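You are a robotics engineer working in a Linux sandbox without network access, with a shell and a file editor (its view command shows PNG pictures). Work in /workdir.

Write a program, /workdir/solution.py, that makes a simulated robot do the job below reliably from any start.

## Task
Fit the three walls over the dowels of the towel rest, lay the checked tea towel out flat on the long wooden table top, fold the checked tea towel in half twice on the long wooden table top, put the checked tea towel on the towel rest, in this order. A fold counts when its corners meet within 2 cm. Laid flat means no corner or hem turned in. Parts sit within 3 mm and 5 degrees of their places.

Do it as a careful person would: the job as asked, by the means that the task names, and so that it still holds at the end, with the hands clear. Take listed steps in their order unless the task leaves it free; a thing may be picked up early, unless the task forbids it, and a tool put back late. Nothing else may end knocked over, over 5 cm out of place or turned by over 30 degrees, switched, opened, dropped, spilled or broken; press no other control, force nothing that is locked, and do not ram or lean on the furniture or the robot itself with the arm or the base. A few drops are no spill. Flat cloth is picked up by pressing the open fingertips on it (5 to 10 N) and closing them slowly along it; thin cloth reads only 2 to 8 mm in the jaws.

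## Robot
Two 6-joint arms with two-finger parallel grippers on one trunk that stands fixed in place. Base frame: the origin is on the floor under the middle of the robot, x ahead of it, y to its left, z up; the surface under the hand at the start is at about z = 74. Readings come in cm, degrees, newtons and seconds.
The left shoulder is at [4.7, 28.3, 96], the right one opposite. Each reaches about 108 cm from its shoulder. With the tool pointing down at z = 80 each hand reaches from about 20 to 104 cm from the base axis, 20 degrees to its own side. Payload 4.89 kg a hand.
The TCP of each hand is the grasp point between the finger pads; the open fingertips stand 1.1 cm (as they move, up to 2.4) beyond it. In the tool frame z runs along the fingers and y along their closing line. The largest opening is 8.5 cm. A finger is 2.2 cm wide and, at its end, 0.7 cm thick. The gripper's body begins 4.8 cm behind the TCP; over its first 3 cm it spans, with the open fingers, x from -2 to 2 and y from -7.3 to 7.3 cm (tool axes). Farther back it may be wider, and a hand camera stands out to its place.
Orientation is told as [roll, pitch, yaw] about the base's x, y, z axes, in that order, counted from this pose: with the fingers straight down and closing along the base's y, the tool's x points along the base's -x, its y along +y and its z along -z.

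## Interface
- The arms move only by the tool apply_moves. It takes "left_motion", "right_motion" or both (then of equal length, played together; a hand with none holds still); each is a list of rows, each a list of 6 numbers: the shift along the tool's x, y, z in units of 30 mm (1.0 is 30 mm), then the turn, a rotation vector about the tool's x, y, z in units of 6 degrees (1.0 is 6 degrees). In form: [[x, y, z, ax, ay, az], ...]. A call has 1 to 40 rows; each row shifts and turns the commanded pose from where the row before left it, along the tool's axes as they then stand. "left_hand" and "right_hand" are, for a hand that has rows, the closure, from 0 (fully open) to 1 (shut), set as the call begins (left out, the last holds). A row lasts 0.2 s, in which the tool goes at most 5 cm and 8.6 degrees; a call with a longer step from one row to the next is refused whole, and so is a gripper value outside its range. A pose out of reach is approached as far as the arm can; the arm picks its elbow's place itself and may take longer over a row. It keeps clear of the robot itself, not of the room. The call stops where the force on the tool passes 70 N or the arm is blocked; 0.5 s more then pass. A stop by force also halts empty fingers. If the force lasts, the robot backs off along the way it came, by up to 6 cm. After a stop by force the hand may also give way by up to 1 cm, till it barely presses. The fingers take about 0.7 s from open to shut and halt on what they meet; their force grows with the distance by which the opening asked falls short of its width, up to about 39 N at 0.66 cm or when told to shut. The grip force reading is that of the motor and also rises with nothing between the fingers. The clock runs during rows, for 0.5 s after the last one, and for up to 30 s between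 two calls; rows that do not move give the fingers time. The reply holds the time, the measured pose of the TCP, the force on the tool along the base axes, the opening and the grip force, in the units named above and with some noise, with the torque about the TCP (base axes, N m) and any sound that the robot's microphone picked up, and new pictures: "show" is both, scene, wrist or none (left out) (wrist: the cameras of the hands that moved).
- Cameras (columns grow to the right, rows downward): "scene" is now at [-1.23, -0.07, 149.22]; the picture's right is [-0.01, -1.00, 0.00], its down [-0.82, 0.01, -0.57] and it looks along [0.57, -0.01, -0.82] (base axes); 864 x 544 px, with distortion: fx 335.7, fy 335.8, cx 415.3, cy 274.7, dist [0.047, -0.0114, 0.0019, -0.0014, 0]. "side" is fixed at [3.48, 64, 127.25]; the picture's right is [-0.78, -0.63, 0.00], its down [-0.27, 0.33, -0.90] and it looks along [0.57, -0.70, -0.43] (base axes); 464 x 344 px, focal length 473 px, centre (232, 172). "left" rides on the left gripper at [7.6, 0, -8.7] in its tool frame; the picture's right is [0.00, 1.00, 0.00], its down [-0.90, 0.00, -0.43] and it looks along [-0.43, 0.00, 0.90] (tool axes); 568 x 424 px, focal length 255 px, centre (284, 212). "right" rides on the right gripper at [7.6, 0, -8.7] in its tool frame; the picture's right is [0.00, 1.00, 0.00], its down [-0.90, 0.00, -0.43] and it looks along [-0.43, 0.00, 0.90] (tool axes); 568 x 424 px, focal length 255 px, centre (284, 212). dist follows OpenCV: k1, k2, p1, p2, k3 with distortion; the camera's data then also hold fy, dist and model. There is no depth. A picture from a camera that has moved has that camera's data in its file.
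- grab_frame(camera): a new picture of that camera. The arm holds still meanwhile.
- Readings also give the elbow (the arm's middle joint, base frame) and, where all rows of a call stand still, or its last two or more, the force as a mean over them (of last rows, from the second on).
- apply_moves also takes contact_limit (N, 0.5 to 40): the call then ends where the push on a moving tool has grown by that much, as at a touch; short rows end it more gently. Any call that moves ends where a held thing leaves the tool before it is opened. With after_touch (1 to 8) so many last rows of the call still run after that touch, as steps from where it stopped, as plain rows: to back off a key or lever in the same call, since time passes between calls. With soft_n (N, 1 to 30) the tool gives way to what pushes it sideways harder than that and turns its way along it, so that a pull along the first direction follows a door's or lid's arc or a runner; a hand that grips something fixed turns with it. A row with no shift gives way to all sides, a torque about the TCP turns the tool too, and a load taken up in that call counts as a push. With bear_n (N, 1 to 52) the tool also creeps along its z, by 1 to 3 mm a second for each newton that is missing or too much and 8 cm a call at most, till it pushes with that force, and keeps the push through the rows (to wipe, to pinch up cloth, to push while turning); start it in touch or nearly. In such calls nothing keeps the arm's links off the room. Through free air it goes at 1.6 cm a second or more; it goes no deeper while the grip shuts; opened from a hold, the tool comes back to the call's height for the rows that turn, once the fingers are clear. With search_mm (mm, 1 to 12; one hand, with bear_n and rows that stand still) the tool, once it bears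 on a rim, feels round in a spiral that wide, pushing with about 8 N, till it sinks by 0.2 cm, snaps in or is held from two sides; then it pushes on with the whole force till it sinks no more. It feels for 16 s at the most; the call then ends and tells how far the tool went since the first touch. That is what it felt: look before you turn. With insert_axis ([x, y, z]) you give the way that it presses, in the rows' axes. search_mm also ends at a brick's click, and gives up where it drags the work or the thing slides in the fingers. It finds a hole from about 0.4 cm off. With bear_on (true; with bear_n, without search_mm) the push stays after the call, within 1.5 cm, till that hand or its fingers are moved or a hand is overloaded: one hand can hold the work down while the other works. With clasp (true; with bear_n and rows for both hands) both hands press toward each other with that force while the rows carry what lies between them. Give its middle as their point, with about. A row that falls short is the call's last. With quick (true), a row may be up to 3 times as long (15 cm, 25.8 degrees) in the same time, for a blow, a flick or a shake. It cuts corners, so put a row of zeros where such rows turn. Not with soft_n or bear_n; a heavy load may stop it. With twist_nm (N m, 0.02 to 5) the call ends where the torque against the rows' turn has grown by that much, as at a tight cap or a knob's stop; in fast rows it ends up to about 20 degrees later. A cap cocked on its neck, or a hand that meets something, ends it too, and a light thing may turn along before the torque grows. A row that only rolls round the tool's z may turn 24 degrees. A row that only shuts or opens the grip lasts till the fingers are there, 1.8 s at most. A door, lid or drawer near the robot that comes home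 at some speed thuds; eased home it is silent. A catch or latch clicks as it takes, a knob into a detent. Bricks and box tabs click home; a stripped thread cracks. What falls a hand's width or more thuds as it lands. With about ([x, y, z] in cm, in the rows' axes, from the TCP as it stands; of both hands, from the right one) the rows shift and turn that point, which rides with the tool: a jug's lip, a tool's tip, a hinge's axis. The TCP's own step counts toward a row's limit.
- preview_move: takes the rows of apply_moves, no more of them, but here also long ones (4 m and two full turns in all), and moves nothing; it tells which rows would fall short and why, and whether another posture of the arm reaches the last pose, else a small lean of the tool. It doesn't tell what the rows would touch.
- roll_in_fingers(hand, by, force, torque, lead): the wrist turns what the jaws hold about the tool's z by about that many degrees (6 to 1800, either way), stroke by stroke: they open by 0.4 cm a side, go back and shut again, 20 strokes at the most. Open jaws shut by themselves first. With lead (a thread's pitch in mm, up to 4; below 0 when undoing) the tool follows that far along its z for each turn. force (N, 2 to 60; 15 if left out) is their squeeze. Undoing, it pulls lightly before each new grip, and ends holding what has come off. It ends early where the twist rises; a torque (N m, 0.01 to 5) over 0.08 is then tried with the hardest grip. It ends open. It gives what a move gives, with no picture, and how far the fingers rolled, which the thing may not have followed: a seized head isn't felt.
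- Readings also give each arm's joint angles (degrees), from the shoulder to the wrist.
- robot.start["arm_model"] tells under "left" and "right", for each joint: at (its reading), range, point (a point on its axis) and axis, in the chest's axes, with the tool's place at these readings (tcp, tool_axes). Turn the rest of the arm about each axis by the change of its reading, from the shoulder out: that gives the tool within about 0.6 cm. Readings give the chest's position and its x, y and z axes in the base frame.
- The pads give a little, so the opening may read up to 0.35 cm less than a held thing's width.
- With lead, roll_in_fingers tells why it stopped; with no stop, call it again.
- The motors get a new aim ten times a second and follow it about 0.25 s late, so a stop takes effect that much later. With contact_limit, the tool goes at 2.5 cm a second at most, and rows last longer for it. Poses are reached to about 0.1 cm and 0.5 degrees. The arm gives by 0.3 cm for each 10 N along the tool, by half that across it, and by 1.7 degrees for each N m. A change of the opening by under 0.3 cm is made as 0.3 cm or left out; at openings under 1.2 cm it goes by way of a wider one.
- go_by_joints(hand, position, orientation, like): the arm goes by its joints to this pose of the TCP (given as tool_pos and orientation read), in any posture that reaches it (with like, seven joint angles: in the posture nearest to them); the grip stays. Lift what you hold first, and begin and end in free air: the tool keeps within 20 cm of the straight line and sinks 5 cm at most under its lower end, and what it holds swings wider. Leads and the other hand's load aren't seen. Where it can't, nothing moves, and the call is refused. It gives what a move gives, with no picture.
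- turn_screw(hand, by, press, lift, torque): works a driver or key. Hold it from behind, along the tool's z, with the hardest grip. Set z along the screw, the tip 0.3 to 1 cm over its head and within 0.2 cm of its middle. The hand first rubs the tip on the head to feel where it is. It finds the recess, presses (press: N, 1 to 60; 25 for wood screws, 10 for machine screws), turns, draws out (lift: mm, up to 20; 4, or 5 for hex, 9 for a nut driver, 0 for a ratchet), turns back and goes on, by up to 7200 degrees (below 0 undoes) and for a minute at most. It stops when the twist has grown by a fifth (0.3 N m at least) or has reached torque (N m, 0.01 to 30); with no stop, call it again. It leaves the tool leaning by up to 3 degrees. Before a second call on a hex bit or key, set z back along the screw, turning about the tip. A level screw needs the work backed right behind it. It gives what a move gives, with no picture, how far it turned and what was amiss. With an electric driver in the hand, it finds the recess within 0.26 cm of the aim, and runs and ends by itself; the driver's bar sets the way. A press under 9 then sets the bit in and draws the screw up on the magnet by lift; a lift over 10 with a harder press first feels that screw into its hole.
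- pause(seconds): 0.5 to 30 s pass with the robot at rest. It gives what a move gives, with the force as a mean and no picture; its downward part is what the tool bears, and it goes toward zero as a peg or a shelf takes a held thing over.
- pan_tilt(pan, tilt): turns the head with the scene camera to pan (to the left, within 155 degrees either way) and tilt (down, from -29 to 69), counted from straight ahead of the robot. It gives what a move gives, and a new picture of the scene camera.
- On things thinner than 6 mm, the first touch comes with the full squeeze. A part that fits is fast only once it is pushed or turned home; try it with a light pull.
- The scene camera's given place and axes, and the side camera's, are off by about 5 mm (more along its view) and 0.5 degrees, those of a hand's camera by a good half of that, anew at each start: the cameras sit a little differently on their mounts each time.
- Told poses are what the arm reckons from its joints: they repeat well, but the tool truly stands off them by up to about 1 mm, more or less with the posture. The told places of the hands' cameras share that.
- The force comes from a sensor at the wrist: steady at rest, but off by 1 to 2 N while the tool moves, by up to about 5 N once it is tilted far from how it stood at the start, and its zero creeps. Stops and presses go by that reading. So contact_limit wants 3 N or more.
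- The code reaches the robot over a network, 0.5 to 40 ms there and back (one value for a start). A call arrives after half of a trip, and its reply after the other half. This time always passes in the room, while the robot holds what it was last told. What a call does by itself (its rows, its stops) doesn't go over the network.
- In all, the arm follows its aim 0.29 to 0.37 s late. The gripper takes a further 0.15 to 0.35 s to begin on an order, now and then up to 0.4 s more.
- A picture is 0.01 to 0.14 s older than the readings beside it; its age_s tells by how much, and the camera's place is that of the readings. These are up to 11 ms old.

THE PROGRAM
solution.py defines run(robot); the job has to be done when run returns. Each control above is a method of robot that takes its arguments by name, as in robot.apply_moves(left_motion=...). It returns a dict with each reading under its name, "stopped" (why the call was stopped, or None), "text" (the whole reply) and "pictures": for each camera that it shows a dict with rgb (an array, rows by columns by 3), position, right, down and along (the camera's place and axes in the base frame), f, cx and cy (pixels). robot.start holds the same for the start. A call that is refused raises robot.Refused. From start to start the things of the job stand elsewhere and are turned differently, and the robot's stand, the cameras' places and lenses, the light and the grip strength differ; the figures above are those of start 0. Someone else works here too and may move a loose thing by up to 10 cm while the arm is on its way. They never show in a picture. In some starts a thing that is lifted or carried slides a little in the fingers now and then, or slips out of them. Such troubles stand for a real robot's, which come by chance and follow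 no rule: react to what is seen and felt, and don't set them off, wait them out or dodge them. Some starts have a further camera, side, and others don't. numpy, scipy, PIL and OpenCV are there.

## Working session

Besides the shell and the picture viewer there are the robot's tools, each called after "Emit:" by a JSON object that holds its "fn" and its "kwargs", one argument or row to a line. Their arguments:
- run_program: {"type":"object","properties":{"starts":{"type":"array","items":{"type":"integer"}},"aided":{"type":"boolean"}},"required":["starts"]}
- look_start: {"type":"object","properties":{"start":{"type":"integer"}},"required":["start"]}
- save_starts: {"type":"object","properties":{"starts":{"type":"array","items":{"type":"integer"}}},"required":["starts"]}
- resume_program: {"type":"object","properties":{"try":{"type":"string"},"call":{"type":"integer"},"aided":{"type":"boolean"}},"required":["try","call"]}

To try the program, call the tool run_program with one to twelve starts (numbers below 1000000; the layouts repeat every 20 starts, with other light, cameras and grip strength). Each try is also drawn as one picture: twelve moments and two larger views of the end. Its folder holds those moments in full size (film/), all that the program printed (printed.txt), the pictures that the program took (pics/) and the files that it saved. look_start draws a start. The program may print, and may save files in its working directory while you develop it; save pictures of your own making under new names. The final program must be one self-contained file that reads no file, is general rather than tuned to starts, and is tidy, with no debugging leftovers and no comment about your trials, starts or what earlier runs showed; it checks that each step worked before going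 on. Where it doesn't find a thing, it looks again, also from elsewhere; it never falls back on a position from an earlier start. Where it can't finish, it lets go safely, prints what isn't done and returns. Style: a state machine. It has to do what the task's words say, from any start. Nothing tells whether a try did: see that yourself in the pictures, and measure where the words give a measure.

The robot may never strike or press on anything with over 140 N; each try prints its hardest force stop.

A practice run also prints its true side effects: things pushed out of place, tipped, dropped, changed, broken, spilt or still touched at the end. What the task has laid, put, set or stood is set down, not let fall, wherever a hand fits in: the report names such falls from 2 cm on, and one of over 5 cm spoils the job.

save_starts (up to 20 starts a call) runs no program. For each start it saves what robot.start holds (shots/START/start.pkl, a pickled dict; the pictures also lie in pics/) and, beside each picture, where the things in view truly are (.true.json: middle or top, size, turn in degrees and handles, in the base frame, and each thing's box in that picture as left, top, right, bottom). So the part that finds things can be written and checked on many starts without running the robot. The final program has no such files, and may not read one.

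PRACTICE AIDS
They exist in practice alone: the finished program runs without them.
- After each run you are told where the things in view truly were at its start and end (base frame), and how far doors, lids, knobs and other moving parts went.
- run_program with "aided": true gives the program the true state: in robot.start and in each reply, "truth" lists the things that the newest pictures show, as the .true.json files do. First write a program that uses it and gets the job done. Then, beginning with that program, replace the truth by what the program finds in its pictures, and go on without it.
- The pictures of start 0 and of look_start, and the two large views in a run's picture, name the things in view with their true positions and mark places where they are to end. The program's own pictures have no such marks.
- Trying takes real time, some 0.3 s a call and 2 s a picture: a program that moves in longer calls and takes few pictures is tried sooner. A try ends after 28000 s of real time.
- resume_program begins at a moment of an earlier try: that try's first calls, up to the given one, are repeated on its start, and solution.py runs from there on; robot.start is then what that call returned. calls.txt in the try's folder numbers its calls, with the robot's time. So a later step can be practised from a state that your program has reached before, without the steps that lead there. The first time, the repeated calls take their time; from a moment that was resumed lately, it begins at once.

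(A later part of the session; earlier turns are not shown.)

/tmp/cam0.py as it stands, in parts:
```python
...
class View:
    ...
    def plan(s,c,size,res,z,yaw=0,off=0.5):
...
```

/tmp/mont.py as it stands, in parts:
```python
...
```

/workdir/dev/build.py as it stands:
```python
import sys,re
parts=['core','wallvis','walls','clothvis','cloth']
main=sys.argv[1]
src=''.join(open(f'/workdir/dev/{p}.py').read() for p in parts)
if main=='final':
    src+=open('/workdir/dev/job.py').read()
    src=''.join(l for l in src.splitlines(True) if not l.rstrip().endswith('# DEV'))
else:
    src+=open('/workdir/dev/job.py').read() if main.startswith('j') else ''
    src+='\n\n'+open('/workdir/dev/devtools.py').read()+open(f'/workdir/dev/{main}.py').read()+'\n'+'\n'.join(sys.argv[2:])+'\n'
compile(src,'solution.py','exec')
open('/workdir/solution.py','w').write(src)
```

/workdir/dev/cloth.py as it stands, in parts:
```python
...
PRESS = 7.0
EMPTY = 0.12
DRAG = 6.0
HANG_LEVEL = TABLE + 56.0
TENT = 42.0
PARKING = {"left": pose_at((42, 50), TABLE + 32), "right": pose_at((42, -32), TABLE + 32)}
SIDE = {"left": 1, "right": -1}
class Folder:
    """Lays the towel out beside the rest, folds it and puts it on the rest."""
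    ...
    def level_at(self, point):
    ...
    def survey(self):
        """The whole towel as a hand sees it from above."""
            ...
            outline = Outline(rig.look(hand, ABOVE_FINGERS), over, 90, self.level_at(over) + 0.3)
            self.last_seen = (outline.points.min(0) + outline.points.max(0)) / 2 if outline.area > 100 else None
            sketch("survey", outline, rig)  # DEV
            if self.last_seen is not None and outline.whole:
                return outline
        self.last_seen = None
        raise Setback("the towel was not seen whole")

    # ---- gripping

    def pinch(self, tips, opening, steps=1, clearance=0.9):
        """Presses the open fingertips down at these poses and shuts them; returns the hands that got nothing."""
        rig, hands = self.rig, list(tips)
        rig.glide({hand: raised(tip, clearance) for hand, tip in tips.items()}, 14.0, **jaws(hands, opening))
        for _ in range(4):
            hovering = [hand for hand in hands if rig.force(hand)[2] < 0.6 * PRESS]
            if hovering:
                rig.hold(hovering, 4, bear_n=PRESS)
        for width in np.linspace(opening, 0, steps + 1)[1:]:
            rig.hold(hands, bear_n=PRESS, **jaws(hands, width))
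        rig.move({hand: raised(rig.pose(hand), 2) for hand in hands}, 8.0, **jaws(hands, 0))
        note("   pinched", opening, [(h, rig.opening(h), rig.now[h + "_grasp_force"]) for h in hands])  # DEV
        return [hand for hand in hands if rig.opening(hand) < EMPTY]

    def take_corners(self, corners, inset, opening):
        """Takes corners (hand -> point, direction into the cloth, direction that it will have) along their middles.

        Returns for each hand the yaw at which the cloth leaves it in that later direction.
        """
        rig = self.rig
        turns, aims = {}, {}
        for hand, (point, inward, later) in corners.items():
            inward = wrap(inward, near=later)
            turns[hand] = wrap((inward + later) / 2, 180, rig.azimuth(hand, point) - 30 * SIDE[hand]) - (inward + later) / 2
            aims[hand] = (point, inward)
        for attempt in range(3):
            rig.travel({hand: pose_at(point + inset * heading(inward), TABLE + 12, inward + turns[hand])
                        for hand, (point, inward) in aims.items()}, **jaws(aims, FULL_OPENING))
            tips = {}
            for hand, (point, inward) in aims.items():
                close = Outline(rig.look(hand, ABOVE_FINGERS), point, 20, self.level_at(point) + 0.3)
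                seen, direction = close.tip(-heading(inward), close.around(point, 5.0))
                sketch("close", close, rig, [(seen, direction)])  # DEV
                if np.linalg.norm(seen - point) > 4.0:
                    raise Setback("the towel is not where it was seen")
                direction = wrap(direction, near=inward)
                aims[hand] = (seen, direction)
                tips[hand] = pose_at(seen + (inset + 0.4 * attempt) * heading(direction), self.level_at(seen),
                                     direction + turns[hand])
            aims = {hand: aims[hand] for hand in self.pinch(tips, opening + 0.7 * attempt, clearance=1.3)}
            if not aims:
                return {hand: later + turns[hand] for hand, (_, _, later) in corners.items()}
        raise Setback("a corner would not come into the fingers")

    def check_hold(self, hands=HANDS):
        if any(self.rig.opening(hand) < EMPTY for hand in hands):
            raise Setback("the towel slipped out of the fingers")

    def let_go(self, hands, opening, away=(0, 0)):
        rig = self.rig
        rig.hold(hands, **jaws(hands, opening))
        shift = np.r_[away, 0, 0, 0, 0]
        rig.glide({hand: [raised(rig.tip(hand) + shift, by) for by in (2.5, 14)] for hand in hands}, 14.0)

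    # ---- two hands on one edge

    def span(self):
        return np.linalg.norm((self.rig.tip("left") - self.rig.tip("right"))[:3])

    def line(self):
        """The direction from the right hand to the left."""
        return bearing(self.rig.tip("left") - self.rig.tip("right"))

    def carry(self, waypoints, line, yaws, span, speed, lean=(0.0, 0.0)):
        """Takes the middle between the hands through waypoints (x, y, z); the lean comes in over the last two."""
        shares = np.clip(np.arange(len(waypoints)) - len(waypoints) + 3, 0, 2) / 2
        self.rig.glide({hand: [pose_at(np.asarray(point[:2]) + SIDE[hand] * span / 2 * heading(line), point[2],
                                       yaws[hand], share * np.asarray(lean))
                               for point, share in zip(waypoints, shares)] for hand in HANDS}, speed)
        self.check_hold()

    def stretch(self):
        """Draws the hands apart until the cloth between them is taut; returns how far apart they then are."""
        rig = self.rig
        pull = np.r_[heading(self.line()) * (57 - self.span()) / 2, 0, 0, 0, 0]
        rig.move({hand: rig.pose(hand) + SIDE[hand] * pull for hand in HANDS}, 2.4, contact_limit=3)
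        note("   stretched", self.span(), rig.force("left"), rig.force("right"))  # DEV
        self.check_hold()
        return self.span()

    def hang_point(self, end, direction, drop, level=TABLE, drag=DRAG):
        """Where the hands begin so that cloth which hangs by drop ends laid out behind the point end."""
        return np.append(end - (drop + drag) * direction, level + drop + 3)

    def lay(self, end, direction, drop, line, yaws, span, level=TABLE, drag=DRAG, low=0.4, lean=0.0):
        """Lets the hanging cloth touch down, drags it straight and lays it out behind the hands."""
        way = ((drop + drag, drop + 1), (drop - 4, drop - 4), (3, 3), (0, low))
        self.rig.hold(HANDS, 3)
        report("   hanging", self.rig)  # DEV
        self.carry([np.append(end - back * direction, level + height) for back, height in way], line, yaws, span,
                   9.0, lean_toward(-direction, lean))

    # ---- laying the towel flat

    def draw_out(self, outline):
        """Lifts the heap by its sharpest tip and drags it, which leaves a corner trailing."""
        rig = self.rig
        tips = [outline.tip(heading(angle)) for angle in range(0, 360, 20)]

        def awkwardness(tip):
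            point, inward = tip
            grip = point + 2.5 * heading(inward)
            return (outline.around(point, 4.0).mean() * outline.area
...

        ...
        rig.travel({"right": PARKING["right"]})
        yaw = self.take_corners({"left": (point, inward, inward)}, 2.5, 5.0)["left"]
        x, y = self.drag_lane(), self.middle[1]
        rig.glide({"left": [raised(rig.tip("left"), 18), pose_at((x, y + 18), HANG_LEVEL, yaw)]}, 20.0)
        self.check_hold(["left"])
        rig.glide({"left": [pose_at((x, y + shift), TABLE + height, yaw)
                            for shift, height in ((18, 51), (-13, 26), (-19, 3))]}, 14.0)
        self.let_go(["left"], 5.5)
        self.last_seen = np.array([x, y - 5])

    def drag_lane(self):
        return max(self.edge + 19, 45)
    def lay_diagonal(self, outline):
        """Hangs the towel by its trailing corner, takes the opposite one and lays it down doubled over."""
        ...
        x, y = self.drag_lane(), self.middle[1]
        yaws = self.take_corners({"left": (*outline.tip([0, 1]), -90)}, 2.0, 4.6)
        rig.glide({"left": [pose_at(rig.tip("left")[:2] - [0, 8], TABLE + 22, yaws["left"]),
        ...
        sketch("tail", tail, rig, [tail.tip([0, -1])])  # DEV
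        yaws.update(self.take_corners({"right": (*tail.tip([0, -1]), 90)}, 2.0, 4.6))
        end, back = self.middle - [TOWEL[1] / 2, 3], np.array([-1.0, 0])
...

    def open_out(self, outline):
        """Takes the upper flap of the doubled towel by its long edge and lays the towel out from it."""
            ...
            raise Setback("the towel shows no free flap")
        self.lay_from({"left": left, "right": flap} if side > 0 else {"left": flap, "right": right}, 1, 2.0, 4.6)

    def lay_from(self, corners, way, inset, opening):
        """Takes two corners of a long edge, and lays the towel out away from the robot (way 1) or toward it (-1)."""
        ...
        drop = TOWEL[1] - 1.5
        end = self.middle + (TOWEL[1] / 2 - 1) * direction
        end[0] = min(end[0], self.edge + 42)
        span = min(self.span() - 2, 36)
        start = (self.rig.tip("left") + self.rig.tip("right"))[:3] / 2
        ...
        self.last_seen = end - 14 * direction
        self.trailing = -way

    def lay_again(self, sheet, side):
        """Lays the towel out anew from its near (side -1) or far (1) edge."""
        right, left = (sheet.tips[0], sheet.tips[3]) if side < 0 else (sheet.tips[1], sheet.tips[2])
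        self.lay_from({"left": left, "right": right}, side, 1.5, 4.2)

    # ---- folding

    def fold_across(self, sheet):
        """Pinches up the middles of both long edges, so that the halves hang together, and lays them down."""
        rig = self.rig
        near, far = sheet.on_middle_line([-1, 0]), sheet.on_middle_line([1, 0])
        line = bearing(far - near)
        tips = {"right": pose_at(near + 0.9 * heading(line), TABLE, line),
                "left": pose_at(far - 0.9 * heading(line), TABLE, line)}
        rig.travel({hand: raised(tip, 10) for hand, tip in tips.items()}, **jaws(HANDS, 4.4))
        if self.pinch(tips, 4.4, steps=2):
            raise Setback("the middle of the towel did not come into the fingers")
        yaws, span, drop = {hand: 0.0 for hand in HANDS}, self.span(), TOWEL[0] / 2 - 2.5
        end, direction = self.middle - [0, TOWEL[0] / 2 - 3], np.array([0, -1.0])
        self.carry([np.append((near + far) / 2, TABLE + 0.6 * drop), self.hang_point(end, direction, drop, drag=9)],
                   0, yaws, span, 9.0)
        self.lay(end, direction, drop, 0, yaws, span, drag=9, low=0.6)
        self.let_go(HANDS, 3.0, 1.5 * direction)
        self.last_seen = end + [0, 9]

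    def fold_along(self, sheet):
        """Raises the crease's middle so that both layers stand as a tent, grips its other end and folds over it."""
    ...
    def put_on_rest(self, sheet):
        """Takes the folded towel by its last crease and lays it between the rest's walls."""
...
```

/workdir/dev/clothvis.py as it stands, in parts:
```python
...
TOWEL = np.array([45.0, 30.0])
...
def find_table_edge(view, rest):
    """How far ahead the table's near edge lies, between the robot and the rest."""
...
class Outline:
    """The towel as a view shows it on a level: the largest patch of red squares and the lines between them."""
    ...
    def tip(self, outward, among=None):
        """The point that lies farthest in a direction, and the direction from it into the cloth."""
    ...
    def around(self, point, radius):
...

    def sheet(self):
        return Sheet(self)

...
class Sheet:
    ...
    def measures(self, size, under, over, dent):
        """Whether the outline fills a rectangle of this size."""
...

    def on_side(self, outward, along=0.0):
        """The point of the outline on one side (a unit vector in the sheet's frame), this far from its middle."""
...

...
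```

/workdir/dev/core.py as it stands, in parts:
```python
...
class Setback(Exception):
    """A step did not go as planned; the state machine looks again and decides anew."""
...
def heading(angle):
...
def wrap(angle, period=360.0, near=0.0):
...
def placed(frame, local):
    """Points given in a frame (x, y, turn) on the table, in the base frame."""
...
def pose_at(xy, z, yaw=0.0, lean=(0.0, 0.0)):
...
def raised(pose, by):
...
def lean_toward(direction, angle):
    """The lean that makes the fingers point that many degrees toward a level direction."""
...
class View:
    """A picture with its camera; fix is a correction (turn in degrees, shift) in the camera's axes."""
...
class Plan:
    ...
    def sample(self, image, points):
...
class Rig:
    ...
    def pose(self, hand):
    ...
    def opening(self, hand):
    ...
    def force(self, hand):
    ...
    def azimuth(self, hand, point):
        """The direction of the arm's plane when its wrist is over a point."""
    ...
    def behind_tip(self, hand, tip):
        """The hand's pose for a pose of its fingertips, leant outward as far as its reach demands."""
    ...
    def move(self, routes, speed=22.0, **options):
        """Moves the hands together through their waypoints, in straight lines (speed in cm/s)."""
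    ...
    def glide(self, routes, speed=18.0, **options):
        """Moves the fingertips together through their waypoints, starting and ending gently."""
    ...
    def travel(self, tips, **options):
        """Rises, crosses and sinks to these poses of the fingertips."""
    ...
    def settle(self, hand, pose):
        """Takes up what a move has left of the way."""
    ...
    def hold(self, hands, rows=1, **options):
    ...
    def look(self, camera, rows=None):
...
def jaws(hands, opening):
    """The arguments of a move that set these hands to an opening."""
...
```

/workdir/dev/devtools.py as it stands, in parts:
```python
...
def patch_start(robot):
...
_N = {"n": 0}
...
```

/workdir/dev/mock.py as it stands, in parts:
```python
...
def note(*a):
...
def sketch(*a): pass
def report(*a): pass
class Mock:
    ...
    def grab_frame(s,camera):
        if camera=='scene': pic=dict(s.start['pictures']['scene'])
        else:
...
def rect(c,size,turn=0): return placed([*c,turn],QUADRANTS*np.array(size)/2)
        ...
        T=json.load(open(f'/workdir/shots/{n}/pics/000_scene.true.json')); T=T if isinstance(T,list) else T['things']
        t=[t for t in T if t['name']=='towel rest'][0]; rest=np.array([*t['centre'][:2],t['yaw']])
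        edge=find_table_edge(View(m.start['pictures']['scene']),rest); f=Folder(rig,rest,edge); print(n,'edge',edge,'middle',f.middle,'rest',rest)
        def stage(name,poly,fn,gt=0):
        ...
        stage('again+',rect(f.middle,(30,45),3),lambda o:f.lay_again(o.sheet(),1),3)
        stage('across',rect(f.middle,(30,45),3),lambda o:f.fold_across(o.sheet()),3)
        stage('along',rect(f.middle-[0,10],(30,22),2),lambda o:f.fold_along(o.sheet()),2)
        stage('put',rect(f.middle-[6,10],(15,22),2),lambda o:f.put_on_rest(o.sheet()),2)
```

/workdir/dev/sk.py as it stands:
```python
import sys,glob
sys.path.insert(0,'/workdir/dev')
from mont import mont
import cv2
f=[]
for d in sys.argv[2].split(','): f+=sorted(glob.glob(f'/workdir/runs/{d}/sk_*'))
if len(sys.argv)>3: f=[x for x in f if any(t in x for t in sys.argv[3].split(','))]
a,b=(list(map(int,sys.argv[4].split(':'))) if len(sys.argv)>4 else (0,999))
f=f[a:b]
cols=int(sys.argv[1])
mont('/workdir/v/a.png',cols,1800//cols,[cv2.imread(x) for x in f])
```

```bash
cd /workdir
python3 - <<'E'
s=open('/workdir/dev/cloth.py').read()
a=s.index("    # ---- gripping"); b=s.index("    # ---- two hands on one edge")
s=s[:a]+'''    # ---- gripping

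    def press(self, hands, force):
        """Lowers the fingertips until they bear on what is under them."""
        for rows in (7, 4, 4, 4):
            hovering = [hand for hand in hands if self.rig.force(hand)[2] < 0.6 * force]
            if hovering:
                self.rig.hold(hovering, rows, bear_n=force)

    def pinch(self, tips, opening, steps=1, hovering=()):
        """Presses the open fingertips down at these poses and shuts them; returns the hands that got nothing.

        The hovering hands have bare table under their fingertips, and shut just above it.
        """
        rig, pressing = self.rig, [hand for hand in tips if hand not in hovering]
        rig.glide({hand: raised(tip, 0.8) for hand, tip in tips.items()}, 14.0, **jaws(tips, opening))
        for hand in hovering:
            rig.settle(hand, rig.behind_tip(hand, raised(tips[hand], 0.18)))
            rig.hold([hand], **jaws([hand], 0))
        if pressing:
            self.press(pressing, PRESS)
            for width in np.linspace(opening, 0, steps + 1)[1:]:
                if rig.hold(pressing, bear_n=PRESS, **jaws(pressing, width)):
                    raise Setback("the fingers jammed on the table")
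        rig.move({hand: raised(rig.pose(hand), 2) for hand in tips}, 8.0, **jaws(tips, 0))
        note("   pinched", opening, hovering, [(h, rig.opening(h), rig.now[h + "_grasp_force"]) for h in tips])  # DEV
        return [hand for hand in tips if rig.opening(hand) < SURE_GRIP]

    def corner_close_by(self, hand, point, inward):
        """Looks again at a corner under a hand; returns its place, its direction into the cloth and the outline."""
        close = Outline(self.rig.look(hand, ABOVE_FINGERS), point, 20, self.level_at(point) + 0.3)
        seen, direction = close.tip(-heading(inward), close.around(point, 5.0))
        sketch("close", close, self.rig, [(seen, direction)])  # DEV
        if np.linalg.norm(seen - point) > 4.0:
            raise Setback("the towel is not where it was seen")
        return seen, wrap(direction, near=inward), close

    def take_corners(self, corners, inset=1.9, opening=4.9):
        """Takes corners (hand -> point, direction into the cloth, direction that it will have) along their middles.

        Returns for each hand the yaw at which the cloth leaves it in that later direction.
        """
        rig = self.rig
        turns, aims = {}, {}
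        for hand, (point, inward, later) in corners.items():
            inward = wrap(inward, near=later)
            midway = (inward + later) / 2
            turns[hand] = wrap(midway, 180, rig.azimuth(hand, point) - 30 * SIDE[hand]) - midway
            aims[hand] = (point, inward)
        for attempt in range(3):
            rig.travel({hand: pose_at(point + inset * heading(inward), TABLE + 12, inward + turns[hand])
                        for hand, (point, inward) in aims.items()}, **jaws(aims, FULL_OPENING))
            tips, hovering, width = {}, [], opening + 0.5 * attempt
            for hand in aims:
                point, inward, close = self.corner_close_by(hand, *aims[hand])
                aims[hand] = (point, inward)
                depth = inset + 0.5 * attempt
                tips[hand] = pose_at(point + depth * heading(inward), self.level_at(point), inward + turns[hand])
                if not close.covers(placed([*point, inward], [[depth + 1, -width / 2], [depth + 1, width / 2]])).any():
                    hovering.append(hand)
            aims = {hand: aims[hand] for hand in self.pinch(tips, width, hovering=hovering)}
            if not aims:
                return {hand: later + turns[hand] for hand, (_, _, later) in corners.items()}
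        raise Setback("a corner would not come into the fingers")

    def holds(self, hand):
        return EMPTY < self.rig.opening(hand) < 2.0

    def check_hold(self, hands=HANDS):
        if not all(self.holds(hand) for hand in hands):
            raise Setback("the towel slipped out of the fingers")

    def let_go(self, hands, opening, away=(0, 0)):
        rig = self.rig
        rig.hold(hands, **jaws(hands, opening))
        shift = np.r_[away, 0, 0, 0, 0]
        rig.glide({hand: [raised(rig.tip(hand) + shift, by) for by in (2.5, 14)] for hand in hands}, 14.0)

    def put_down(self):
        """Sets whatever the hands still hold of the towel down on the table and lets go."""
        rig = self.rig
        self.last_seen = None
        lifted = [hand for hand in HANDS if self.holds(hand) and rig.tip(hand)[2] > TABLE + 4]
        idle = [hand for hand in HANDS if hand not in lifted]
        if idle:
            rig.hold(idle, **jaws(idle, 5.5))
            rig.travel({hand: PARKING[hand] for hand in idle})
        if lifted:
            here = np.mean([rig.tip(hand) for hand in lifted], axis=0)
            shift = np.r_[self.middle + [3, 0] - here[:2], 0, 0, 0, 0]
            rig.glide({hand: [raised(rig.tip(hand), max(TABLE + 35 - here[2], 0)),
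                              pose_at(rig.tip(hand) + shift, TABLE + 35, rig.tip(hand)[3]),
                              pose_at(rig.tip(hand) + shift, TABLE + 3, rig.tip(hand)[3])] for hand in lifted}, 14.0)
            self.let_go(lifted, 5.5)

'''+s[b:]
s=s.replace("EMPTY = 0.12\n","EMPTY = 0.1\nSURE_GRIP = 0.17\n")
s=s.replace('''        yaw = self.take_corners({"left": (point, inward, inward)}, 2.5, 5.0)["left"]
        x, y = self.drag_lane(), self.middle[1]
        rig.glide({"left": [raised(rig.tip("left"), 18), pose_at((x, y + 18), HANG_LEVEL, yaw)]}, 20.0)
        self.check_hold(["left"])
        rig.glide({"left": [pose_at((x, y + shift), TABLE + height, yaw)
                            for shift, height in ((18, 51), (-13, 26), (-19, 3))]}, 14.0)
        self.let_go(["left"], 5.5)
        self.last_seen = np.array([x, y - 5])
''','''        yaw = self.take_corners({"left": (point, inward, inward)}, 2.5, 5.0)["left"]
        centre = np.array([self.drag_lane() + 2, self.middle[1] + 1])
        start, end = centre + 23 * TRAIL, centre - 23 * TRAIL
        rig.glide({"left": [raised(rig.tip("left"), 18), pose_at(start, HANG_LEVEL, yaw)]}, 20.0)
        self.check_hold(["left"])
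        rig.glide({"left": [pose_at(start, TABLE + 50, yaw), pose_at(end, TABLE + 12, yaw), pose_at(end, TABLE + 3, yaw)]},
                  16.0)
        self.let_go(["left"], 5.5)
        self.last_seen = centre - 5 * TRAIL
''')
s=s.replace("TENT = 42.0\n","TRAIL = heading(66)\nTENT = 42.0\n")
s=s.replace('''(*outline.tip([0, 1]), -90)}, 2.0, 4.6)''','''(*outline.tip(TRAIL), -90)})''')
s=s.replace('''(*tail.tip([0, -1]), 90)}, 2.0, 4.6))''','''(*tail.tip([0, -1]), 90)}))''')
s=s.replace('''"right": right}, 1, 2.0, 4.6)''','''"right": right}, 1)''')
s=s.replace('''    def lay_from(self, corners, way, inset, opening):''','''    def lay_from(self, corners, way):''')
s=s.replace('''for hand in HANDS},
                                 inset, opening)''','''for hand in HANDS})''')
s=s.replace('''        end = self.middle + (TOWEL[1] / 2 - 1) * direction
        end[0] = min(end[0], self.edge + 42)
''','''        end = np.array([self.middle[0] - TOWEL[1] / 2 + 1 if way < 0 else max(self.edge + 40, 61), self.middle[1]])
''')
s=s.replace('''        self.trailing = -way

    def lay_again(self, sheet, side):
        """Lays the towel out anew from its near (side -1) or far (1) edge."""
        right, left = (sheet.tips[0], sheet.tips[3]) if side < 0 else (sheet.tips[1], sheet.tips[2])
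        self.lay_from({"left": left, "right": right}, side, 1.5, 4.2)
''','''        self.trailing = -way

    def lay_again(self, sheet, side):
        """Lays the towel out anew from its near (side -1) or far (1) edge."""
        self.lay_from(sheet.edge_tips(side), side)

    def smooth(self, sheet):
        """Draws the corners outward under the fingertips, two at a time, which takes the slack out of the towel."""
        rig = self.rig
        for side in (-self.trailing, self.trailing):
            inward = {hand: sheet.frame[2] - SIDE[hand] * (90 + 45 * side) for hand in HANDS}
            yaws = {hand: wrap(inward[hand], 180) for hand in HANDS}
            corners = {hand: point for hand, (point, _) in sheet.edge_tips(side).items()}
            rig.travel({hand: pose_at(corners[hand], TABLE + 12, yaws[hand]) for hand in HANDS}, **jaws(HANDS, FULL_OPENING))
            corners = {hand: self.corner_close_by(hand, corners[hand], inward[hand])[0] for hand in HANDS}
            slack = max(TOWEL[0] - np.linalg.norm(corners["left"] - corners["right"]), 0)
            rig.glide({hand: [pose_at(corners[hand] + 2.4 * heading(inward[hand]), TABLE + height, yaws[hand])
                              for height in (6, 0.9)] for hand in HANDS}, 10.0, **jaws(HANDS, 0.5))
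            self.press(HANDS, 4.0)
            pulls = {hand: placed([0, 0, sheet.frame[2]], [1.5 * side, SIDE[hand] * (slack / 2 + 0.5)]) for hand in HANDS}
            rig.move({hand: rig.pose(hand) + np.r_[pulls[hand], 0, 0, 0, 0] for hand in HANDS}, 2.0, bear_n=4.0)
            note("   smoothed", slack, rig.force("left"), rig.force("right"))  # DEV
            rig.glide({hand: [raised(rig.tip(hand), by) for by in (1, 8)] for hand in HANDS}, 10.0)
            report("   then", rig)  # DEV
''')
s=s.replace('''        yaws, span, drop = {hand: 0.0 for hand in HANDS}, self.span(), TOWEL[0] / 2 - 2.5''','''        yaws, span, drop = {hand: 0.0 for hand in HANDS}, max(self.span(), TOWEL[1] - 2.0), TOWEL[0] / 2 - 2.5''')
s=s.replace('''        self.rig.hold(HANDS, 3)
        report("   hanging", self.rig)  # DEV''','''        self.rig.hold(HANDS, 3)
        if drop < 21: report("   hanging %s %s" % (self.rig.force("left"), self.rig.force("right")), self.rig)  # DEV''')
open('/workdir/dev/cloth.py','w').write(s)

s=open('/workdir/dev/clothvis.py').read()
s=s.replace('''    def sheet(self):''','''    def covers(self, points):
        return self.plan.sample(self.mask, points) > 0.5

    def sheet(self):''')
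s=s.replace('''    def on_side(self, outward''','''    def edge_tips(self, side):
        """The corners of the near (side -1) or far (1) edge, for each hand the one on its side."""
        return {"right": self.tips[0 if side < 0 else 1], "left": self.tips[3 if side < 0 else 2]}

    def edge_length(self, side):
        (right, _), (left, _) = self.edge_tips(side).values()
        return np.linalg.norm(left - right)

    def on_side(self, outward''')
open('/workdir/dev/clothvis.py','w').write(s)
E
cat > dev/k1.py <<'E'
def run(robot):
    patch_start(robot)
    rig = Rig(robot)
    t = [t for t in robot.start["truth"] if t["name"] == "towel rest" and "centre" in t][0]
    rest = np.array([*t["centre"][:2], t["yaw"]])
    edge = find_table_edge(View(robot.start["pictures"]["scene"]), rest)
    f = Folder(rig, rest, edge); note("edge", edge, f.middle)
    state, lays, smooths = "heap", 0, 0
    while rig.now["time"] < LIMIT or (state in ("half", "quarter", "put") and rig.now["time"] < LIMIT + 80):
        try:
            o = f.survey(); s = o.sheet()
            note(state, "area", o.area, "size", s.size, "dent", float(s.dent), s.frame)
            if state == "laid":
                side = f.trailing if s.edge_length(f.trailing) > 39 else -f.trailing
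                if s.measures(TOWEL[::-1], 1.0, 1.5, 1.0) and smooths: f.fold_across(s); state = "half"; continue
                elif s.measures(TOWEL[::-1], 2.7, 1.5, 2.3) and smooths < 2: f.smooth(s); smooths += 1; continue
                elif s.edge_length(side) > 39 and lays < 4: f.lay_again(s, side); lays += 1; smooths = 0; continue
                else: state = "heap"
            if state == "heap": f.draw_out(o); state = "drawn"
            elif state == "drawn": state = "doubled" if f.lay_diagonal(o) > 44.5 else "heap"
            elif state == "doubled": f.open_out(o); state, lays, smooths = "laid", 0, 0
            elif state == "half":
                side_views(f, s, (2, 3))
                if not s.measures(np.array([30, 22.5]), 2.0, 1.5, 2.0): break
                f.fold_along(s); state = "quarter"
            elif state == "quarter":
                side_views(f, s, (2,))
                if not s.measures(np.array([15, 22.5]), 2.5, 2.0, 2.0): break
                f.put_on_rest(s); state = "put"
            else: break
        except Setback as e:
            note("SETBACK", state, e)
            for _ in range(3):
                try: f.put_down(); break
                except Setback as e: note("again", e)
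            state = "heap"
def side_views(f, s, which):
    rig = f.rig
    for i in which:
        c = s.corners[i]
        for k, (dy, lean) in enumerate(((9, 25),)):
            rig.travel({"left": pose_at(c + [0, dy], TABLE + 4, -90, lean_toward([0, -1], lean))})
            v = rig.look("left"); _N["n"] += 1
            cv2.imwrite("sk_%03d_side.png" % _N["n"], v.rgb[::-1, ::-1, ::-1])
            _pickle.dump((v.picture, rig.truth, c), open("side_%03d.pkl" % _N["n"], "wb"))
LIMIT = 380
E
python3 - <<'E'
s=open('/workdir/dev/mock.py').read()
s=s.replace("        stage('across'","        stage('smooth',rect(f.middle,(29,44),3),lambda o:f.smooth(o.sheet()),3)\n        stage('across'")
s=s.replace("        stage('put',","        f.put_down()\n        stage('put',")
open('/workdir/dev/mock.py','w').write(s)
E
python3 dev/mock.py 1,10 && python3 dev/build.py k1
```

```text
1 edge 19.425 middle [50.  25.8] rest [ 50.6 -16.2 -89. ]
   draw ok 28 s
   diag ok 47 s
   open ok 40 s
   again ok 35 s
   again+ ok 36 s
   smooth ok 30 s
   across ok 29 s
   along ok 34 s
   put ok 30 s
10 edge 49.575 middle [69. 27.] rest [ 80.9 -15.   84. ]
   draw ok 29 s
   diag ok 47 s
   open ok 38 s
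   again ok 37 s
   again+ ok 35 s
   smooth ok 33 s
   across ok 29 s
   along ok 34 s
   put ok 32 s
```

Emit:
{"fn": "run_program", "kwargs": {
  "starts": [20,21,26,30,36,22],
  "aided": true
}}

```text
start 20: the program ran to its end; ended at 460 s after 198 calls; force stops 0; side effects: none; picture: runs/034_start20/film.png
truly, at the start (base frame, cm): towel rest middle [59.5, -20.5, 75.5], turned -85.0 degrees; long wall middle [42.9, -20.7, 75.8], turned -92.0 degrees; short wall middle [38.6, -25.6, 75.8], turned -88.0 degrees; short wall middle [32.8, -13.7, 75.8], turned -99.0 degrees; checked tea towel middle [58.2, 27.0, 76.5], its own corners [[62.2, 36.5, 76.3], [50.5, 26.9, 75.8], [50.6, 21.5, 77.7], [67.2, 25.5, 74.1]], 21% lying open; long wooden table top top [64.0, 10.0, 74.0], turned 90.0 degrees; towel rest top [58.6, -20.6, 75.2], turned -85.0 degrees; descaler box middle [54.5, -48.0, 75.4], turned 0.0 degrees; glove box middle [41.0, -48.0, 75.3], turned 0.0 degrees; sponge box middle [64.0, -55.5, 75.8], turned -90.0 degrees; towel rest leaflet middle [86.9, -10.6, 87.3], turned -89.0 degrees; scourer box middle [51.5, -56.5, 75.9], turned 0.0 degrees; dish soap box middle [39.0, -56.5, 75.5], turned 0.0 degrees
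truly, at the end (base frame, cm): towel rest middle [59.5, -20.5, 75.5], turned -85.0 degrees; long wall middle [42.9, -20.7, 75.8], turned -92.0 degrees; short wall middle [38.6, -25.6, 75.8], turned -88.0 degrees; short wall middle [32.3, -13.7, 75.8], turned -95.0 degrees; checked tea towel middle [46.1, 13.3, 74.4], its own corners [[52.7, 24.0, 74.7], [52.3, 24.5, 74.8], [51.1, 24.6, 74.2], [53.2, 23.5, 74.6]], 26% lying open; long wooden table top top [64.0, 10.0, 74.0], turned 90.0 degrees; towel rest top [58.6, -20.6, 75.2], turned -85.0 degrees

start 21: the program ran to its end; ended at 393 s after 188 calls; force stops 0; side effects: none; picture: runs/034_start21/film.png
truly, at the start (base frame, cm): towel rest middle [50.6, -16.2, 75.5], turned -89.0 degrees; long wall middle [33.7, -23.0, 75.8], turned -84.0 degrees; short wall middle [27.5, -26.2, 75.8], turned -91.0 degrees; short wall middle [22.8, -29.7, 75.8], turned -90.0 degrees; checked tea towel middle [49.0, 15.9, 76.1], its own corners [[47.9, 25.1, 76.9], [43.0, 11.6, 74.1], [45.2, 6.5, 75.9], [58.1, 23.8, 74.1]], 23% lying open; long wooden table top top [54.0, 5.0, 74.0], turned 90.0 degrees; towel rest top [49.7, -16.2, 75.2], turned -89.0 degrees; sponge box middle [54.0, -60.5, 75.8], turned -90.0 degrees; descaler box middle [44.5, -53.0, 75.4], turned 0.0 degrees; towel rest leaflet middle [76.7, -14.4, 87.3], turned -87.0 degrees; scourer box middle [41.5, -61.5, 75.9], turned 0.0 degrees
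truly, at the end (base frame, cm): towel rest middle [50.7, -16.2, 75.5], turned -89.0 degrees; long wall middle [33.7, -23.0, 75.8], turned -84.0 degrees; short wall middle [27.5, -26.2, 75.8], turned -91.0 degrees; short wall middle [22.8, -29.7, 75.8], turned -90.0 degrees; checked tea towel middle [48.3, 26.9, 74.1], its own corners [[34.5, 3.9, 74.1], [32.5, 48.0, 74.1], [61.9, 49.8, 74.1], [63.9, 5.2, 74.1]], 100% lying open; long wooden table top top [54.0, 5.0, 74.0], turned 90.0 degrees; towel rest top [49.8, -16.2, 75.2], turned -89.0 degrees; cutlery cup middle [53.5, 62.5, 78.3], turned -90.0 degrees; drying peg middle [53.5, 69.4, 77.4], turned -90.0 degrees; towel rest leaflet middle [76.7, -14.4, 87.3], turned -87.0 degrees; drying peg middle [53.5, 75.2, 77.4], turned -90.0 degrees; glass tier middle [39.0, 69.8, 76.1], turned -90.0 degrees; drying peg middle [53.5, 81.0, 77.4], turned -90.0 degrees

start 26: the program ran to its end; ended at 413 s after 184 calls; force stops 0; side effects: none; picture: runs/034_start26/film.png
truly, at the start (base frame, cm): towel rest middle [63.9, -26.7, 75.5], turned 89.0 degrees; long wall middle [47.6, -37.3, 75.8], turned -88.0 degrees; short wall middle [43.0, -41.1, 75.8], turned -88.0 degrees; short wall middle [38.4, -35.5, 75.8], turned -85.0 degrees; checked tea towel middle [67.5, 4.6, 76.2], its own corners [[68.3, 15.1, 76.2], [57.4, 0.4, 74.1], [62.6, -2.1, 76.3], [78.1, 10.3, 74.1]], 27% lying open; long wooden table top top [69.0, -10.0, 74.0], turned 90.0 degrees; towel rest top [64.7, -26.7, 75.2], turned 89.0 degrees; towel rest leaflet middle [88.5, -17.5, 87.3], turned -90.0 degrees; descaler box middle [59.5, -68.0, 75.4], turned 0.0 degrees; glove box middle [46.0, -68.0, 75.3],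 turned 0.0 degrees; scourer box middle [56.5, -76.5, 75.9], turned 0.0 degrees; sponge box middle [69.0, -75.5, 75.8], turned -90.0 degrees
truly, at the end (base frame, cm): towel rest middle [63.9, -26.7, 75.5], turned 89.0 degrees; long wall middle [47.6, -37.3, 75.8], turned -88.0 degrees; short wall middle [43.0, -41.1, 75.8], turned -88.0 degrees; short wall middle [38.4, -35.5, 75.8], turned -85.0 degrees; checked tea towel middle [62.1, 13.9, 74.4], its own corners [[75.6, 35.3, 74.2], [76.4, -3.3, 74.1], [57.3, -0.9, 74.1], [46.2, 34.8, 74.1]], 85% lying open; long wooden table top top [69.0, -10.0, 74.0], turned 90.0 degrees; towel rest top [64.7, -26.7, 75.2], turned 89.0 degrees; cutlery cup middle [68.5, 47.5, 78.3], turned -90.0 degrees; towel rest leaflet middle [88.5, -17.5, 87.3], turned -90.0 degrees; drying peg middle [68.5, 54.4, 77.4], turned -90.0 degrees; drying peg middle [68.5, 60.2, 77.4], turned -90.0 degrees; glass tier middle [54.0, 54.8, 76.1], turned -90.0 degrees; drying peg middle [68.5, 66.0, 77.4], turned -90.0 degrees

start 30: the program ran to its end; ended at 388 s after 164 calls; force stops 0; side effects: none; picture: runs/034_start30/film.png
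truly, at the start (base frame, cm): towel rest middle [80.9, -15.0, 75.5], turned 84.0 degrees; long wall middle [62.3, -25.8, 75.8], turned -90.0 degrees; short wall middle [58.5, -27.5, 75.8], turned -89.0 degrees; short wall middle [52.4, -21.6, 75.8], turned -91.0 degrees; checked tea towel middle [73.9, 22.5, 76.0], its own corners [[74.0, 32.3, 76.0], [69.5, 17.6, 74.1], [70.0, 14.9, 77.4], [84.1, 29.0, 74.1]], 23% lying open; long wooden table top top [84.0, 5.0, 74.0], turned 90.0 degrees; towel rest top [81.8, -15.1, 75.2], turned 84.0 degrees; glove box middle [61.0, -53.0, 75.3], turned 0.0 degrees; descaler box middle [74.5, -53.0, 75.4], turned 0.0 degrees
truly, at the end (base frame, cm): towel rest middle [80.9, -15.0, 75.5], turned 84.0 degrees; long wall middle [62.3, -25.8, 75.8], turned -90.0 degrees; short wall middle [58.5, -27.5, 75.8], turned -89.0 degrees; short wall middle [52.4, -21.6, 75.8], turned -91.0 degrees; checked tea towel middle [76.4, 27.1, 74.1], its own corners [[90.5, 49.6, 74.1], [92.2, 5.5, 74.4], [62.7, 4.5, 74.6], [62.8, 47.5, 74.1]], 100% lying open; long wooden table top top [84.0, 5.0, 74.0], turned 90.0 degrees; towel rest top [81.8, -15.1, 75.2], turned 84.0 degrees; glass tier middle [69.0, 69.8, 76.1], turned -90.0 degrees; cutlery cup middle [83.5, 62.5, 78.3], turned -90.0 degrees; drying peg middle [83.5, 75.2, 77.4], turned -90.0 degrees; drying peg middle [83.5, 81.0, 77.4], turned -90.0 degrees

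start 36: the program ran to its end; ended at 410 s after 185 calls; force stops 0; side effects: none; picture: runs/034_start36/film.png
truly, at the start (base frame, cm): towel rest middle [49.7, -23.6, 75.5], turned 85.0 degrees; long wall middle [33.7, -31.9, 75.8], turned -92.0 degrees; short wall middle [28.9, -32.8, 75.8], turned -87.0 degrees; short wall middle [23.3, -25.8, 75.8], turned 88.0 degrees; checked tea towel middle [53.7, 13.5, 76.4], its own corners [[56.1, 23.5, 76.2], [44.6, 13.2, 74.3], [46.9, 8.5, 78.7], [65.7, 12.0, 74.1]], 24% lying open; long wooden table top top [54.0, -5.0, 74.0], turned 90.0 degrees; towel rest top [50.6, -23.7, 75.2], turned 85.0 degrees; towel rest leaflet middle [76.2, -30.2, 87.3], turned -86.0 degrees; descaler box middle [44.5, -63.0, 75.4], turned 0.0 degrees; sponge box middle [54.0, -70.5, 75.8], turned -90.0 degrees; scourer box middle [41.5, -71.5, 75.9], turned 0.0 degrees
truly, at the end (base frame, cm): towel rest middle [49.7, -23.6, 75.5], turned 85.0 degrees; long wall middle [33.7, -31.9, 75.8], turned -92.0 degrees; short wall middle [28.9, -32.8, 75.8], turned -87.0 degrees; short wall middle [23.3, -25.8, 75.8], turned 88.0 degrees; checked tea towel middle [48.7, 17.1, 74.3], its own corners [[62.3, 39.1, 76.4], [58.4, -2.4, 74.2], [36.0, -5.2, 75.6], [34.8, 38.6, 74.1]], 89% lying open; long wooden table top top [54.0, -5.0, 74.0], turned 90.0 degrees; towel rest top [50.6, -23.7, 75.2], turned 85.0 degrees; cutlery cup middle [53.5, 52.5, 78.3], turned -90.0 degrees; drying peg middle [53.5, 59.4, 77.4], turned -90.0 degrees; drying peg middle [53.5, 65.2, 77.4], turned -90.0 degrees; towel rest leaflet middle [76.2, -30.2, 87.3], turned -86.0 degrees; glass tier middle [39.0, 59.8, 76.1], turned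 -90.0 degrees; drying peg middle [53.5, 71.0, 77.4], turned -90.0 degrees

start 22: the program ran to its end; ended at 410 s after 185 calls; force stops 1, the hardest at 81 N; side effects: none; picture: runs/034_start22/film.png
truly, at the start (base frame, cm): towel rest middle [56.2, -27.2, 75.5], turned -90.0 degrees; long wall middle [39.0, -19.4, 75.8], turned -85.0 degrees; short wall middle [33.1, -24.7, 75.8], turned -95.0 degrees; short wall middle [28.0, -31.1, 75.8], turned -94.0 degrees; checked tea towel middle [45.4, 15.3, 76.2], its own corners [[41.1, 25.2, 75.4], [42.3, 8.2, 74.1], [43.6, 5.3, 74.4], [50.9, 24.5, 74.1]], 27% lying open; long wooden table top top [59.0, 0.0, 74.0], turned 90.0 degrees; towel rest top [55.3, -27.2, 75.2], turned -90.0 degrees; towel rest leaflet middle [81.9, -19.2, 87.3], turned -88.0 degrees; descaler box middle [49.5, -58.0, 75.4], turned 0.0 degrees; sponge box middle [59.0, -65.5, 75.8], turned -90.0 degrees; scourer box middle [46.5, -66.5, 75.9], turned 0.0 degrees; glove box middle [36.0, -58.0, 75.3], turned 0.0 degrees
truly, at the end (base frame, cm): towel rest middle [56.2, -27.2, 75.5], turned -90.0 degrees; long wall middle [35.0, -22.9, 75.8], turned -62.0 degrees; short wall middle [30.9, -25.1, 75.8], turned -78.0 degrees; short wall middle [27.8, -31.1, 75.8], turned -93.0 degrees; checked tea towel middle [47.6, 12.4, 74.4], its own corners [[33.7, 33.7, 74.5], [38.6, -4.7, 74.6], [61.0, -10.2, 74.3], [61.4, 34.3, 74.5]], 86% lying open; long wooden table top top [59.0, 0.0, 74.0], turned 90.0 degrees; towel rest top [55.3, -27.2, 75.2], turned -90.0 degrees; glass tier middle [44.0, 64.8, 76.1], turned -90.0 degrees
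```

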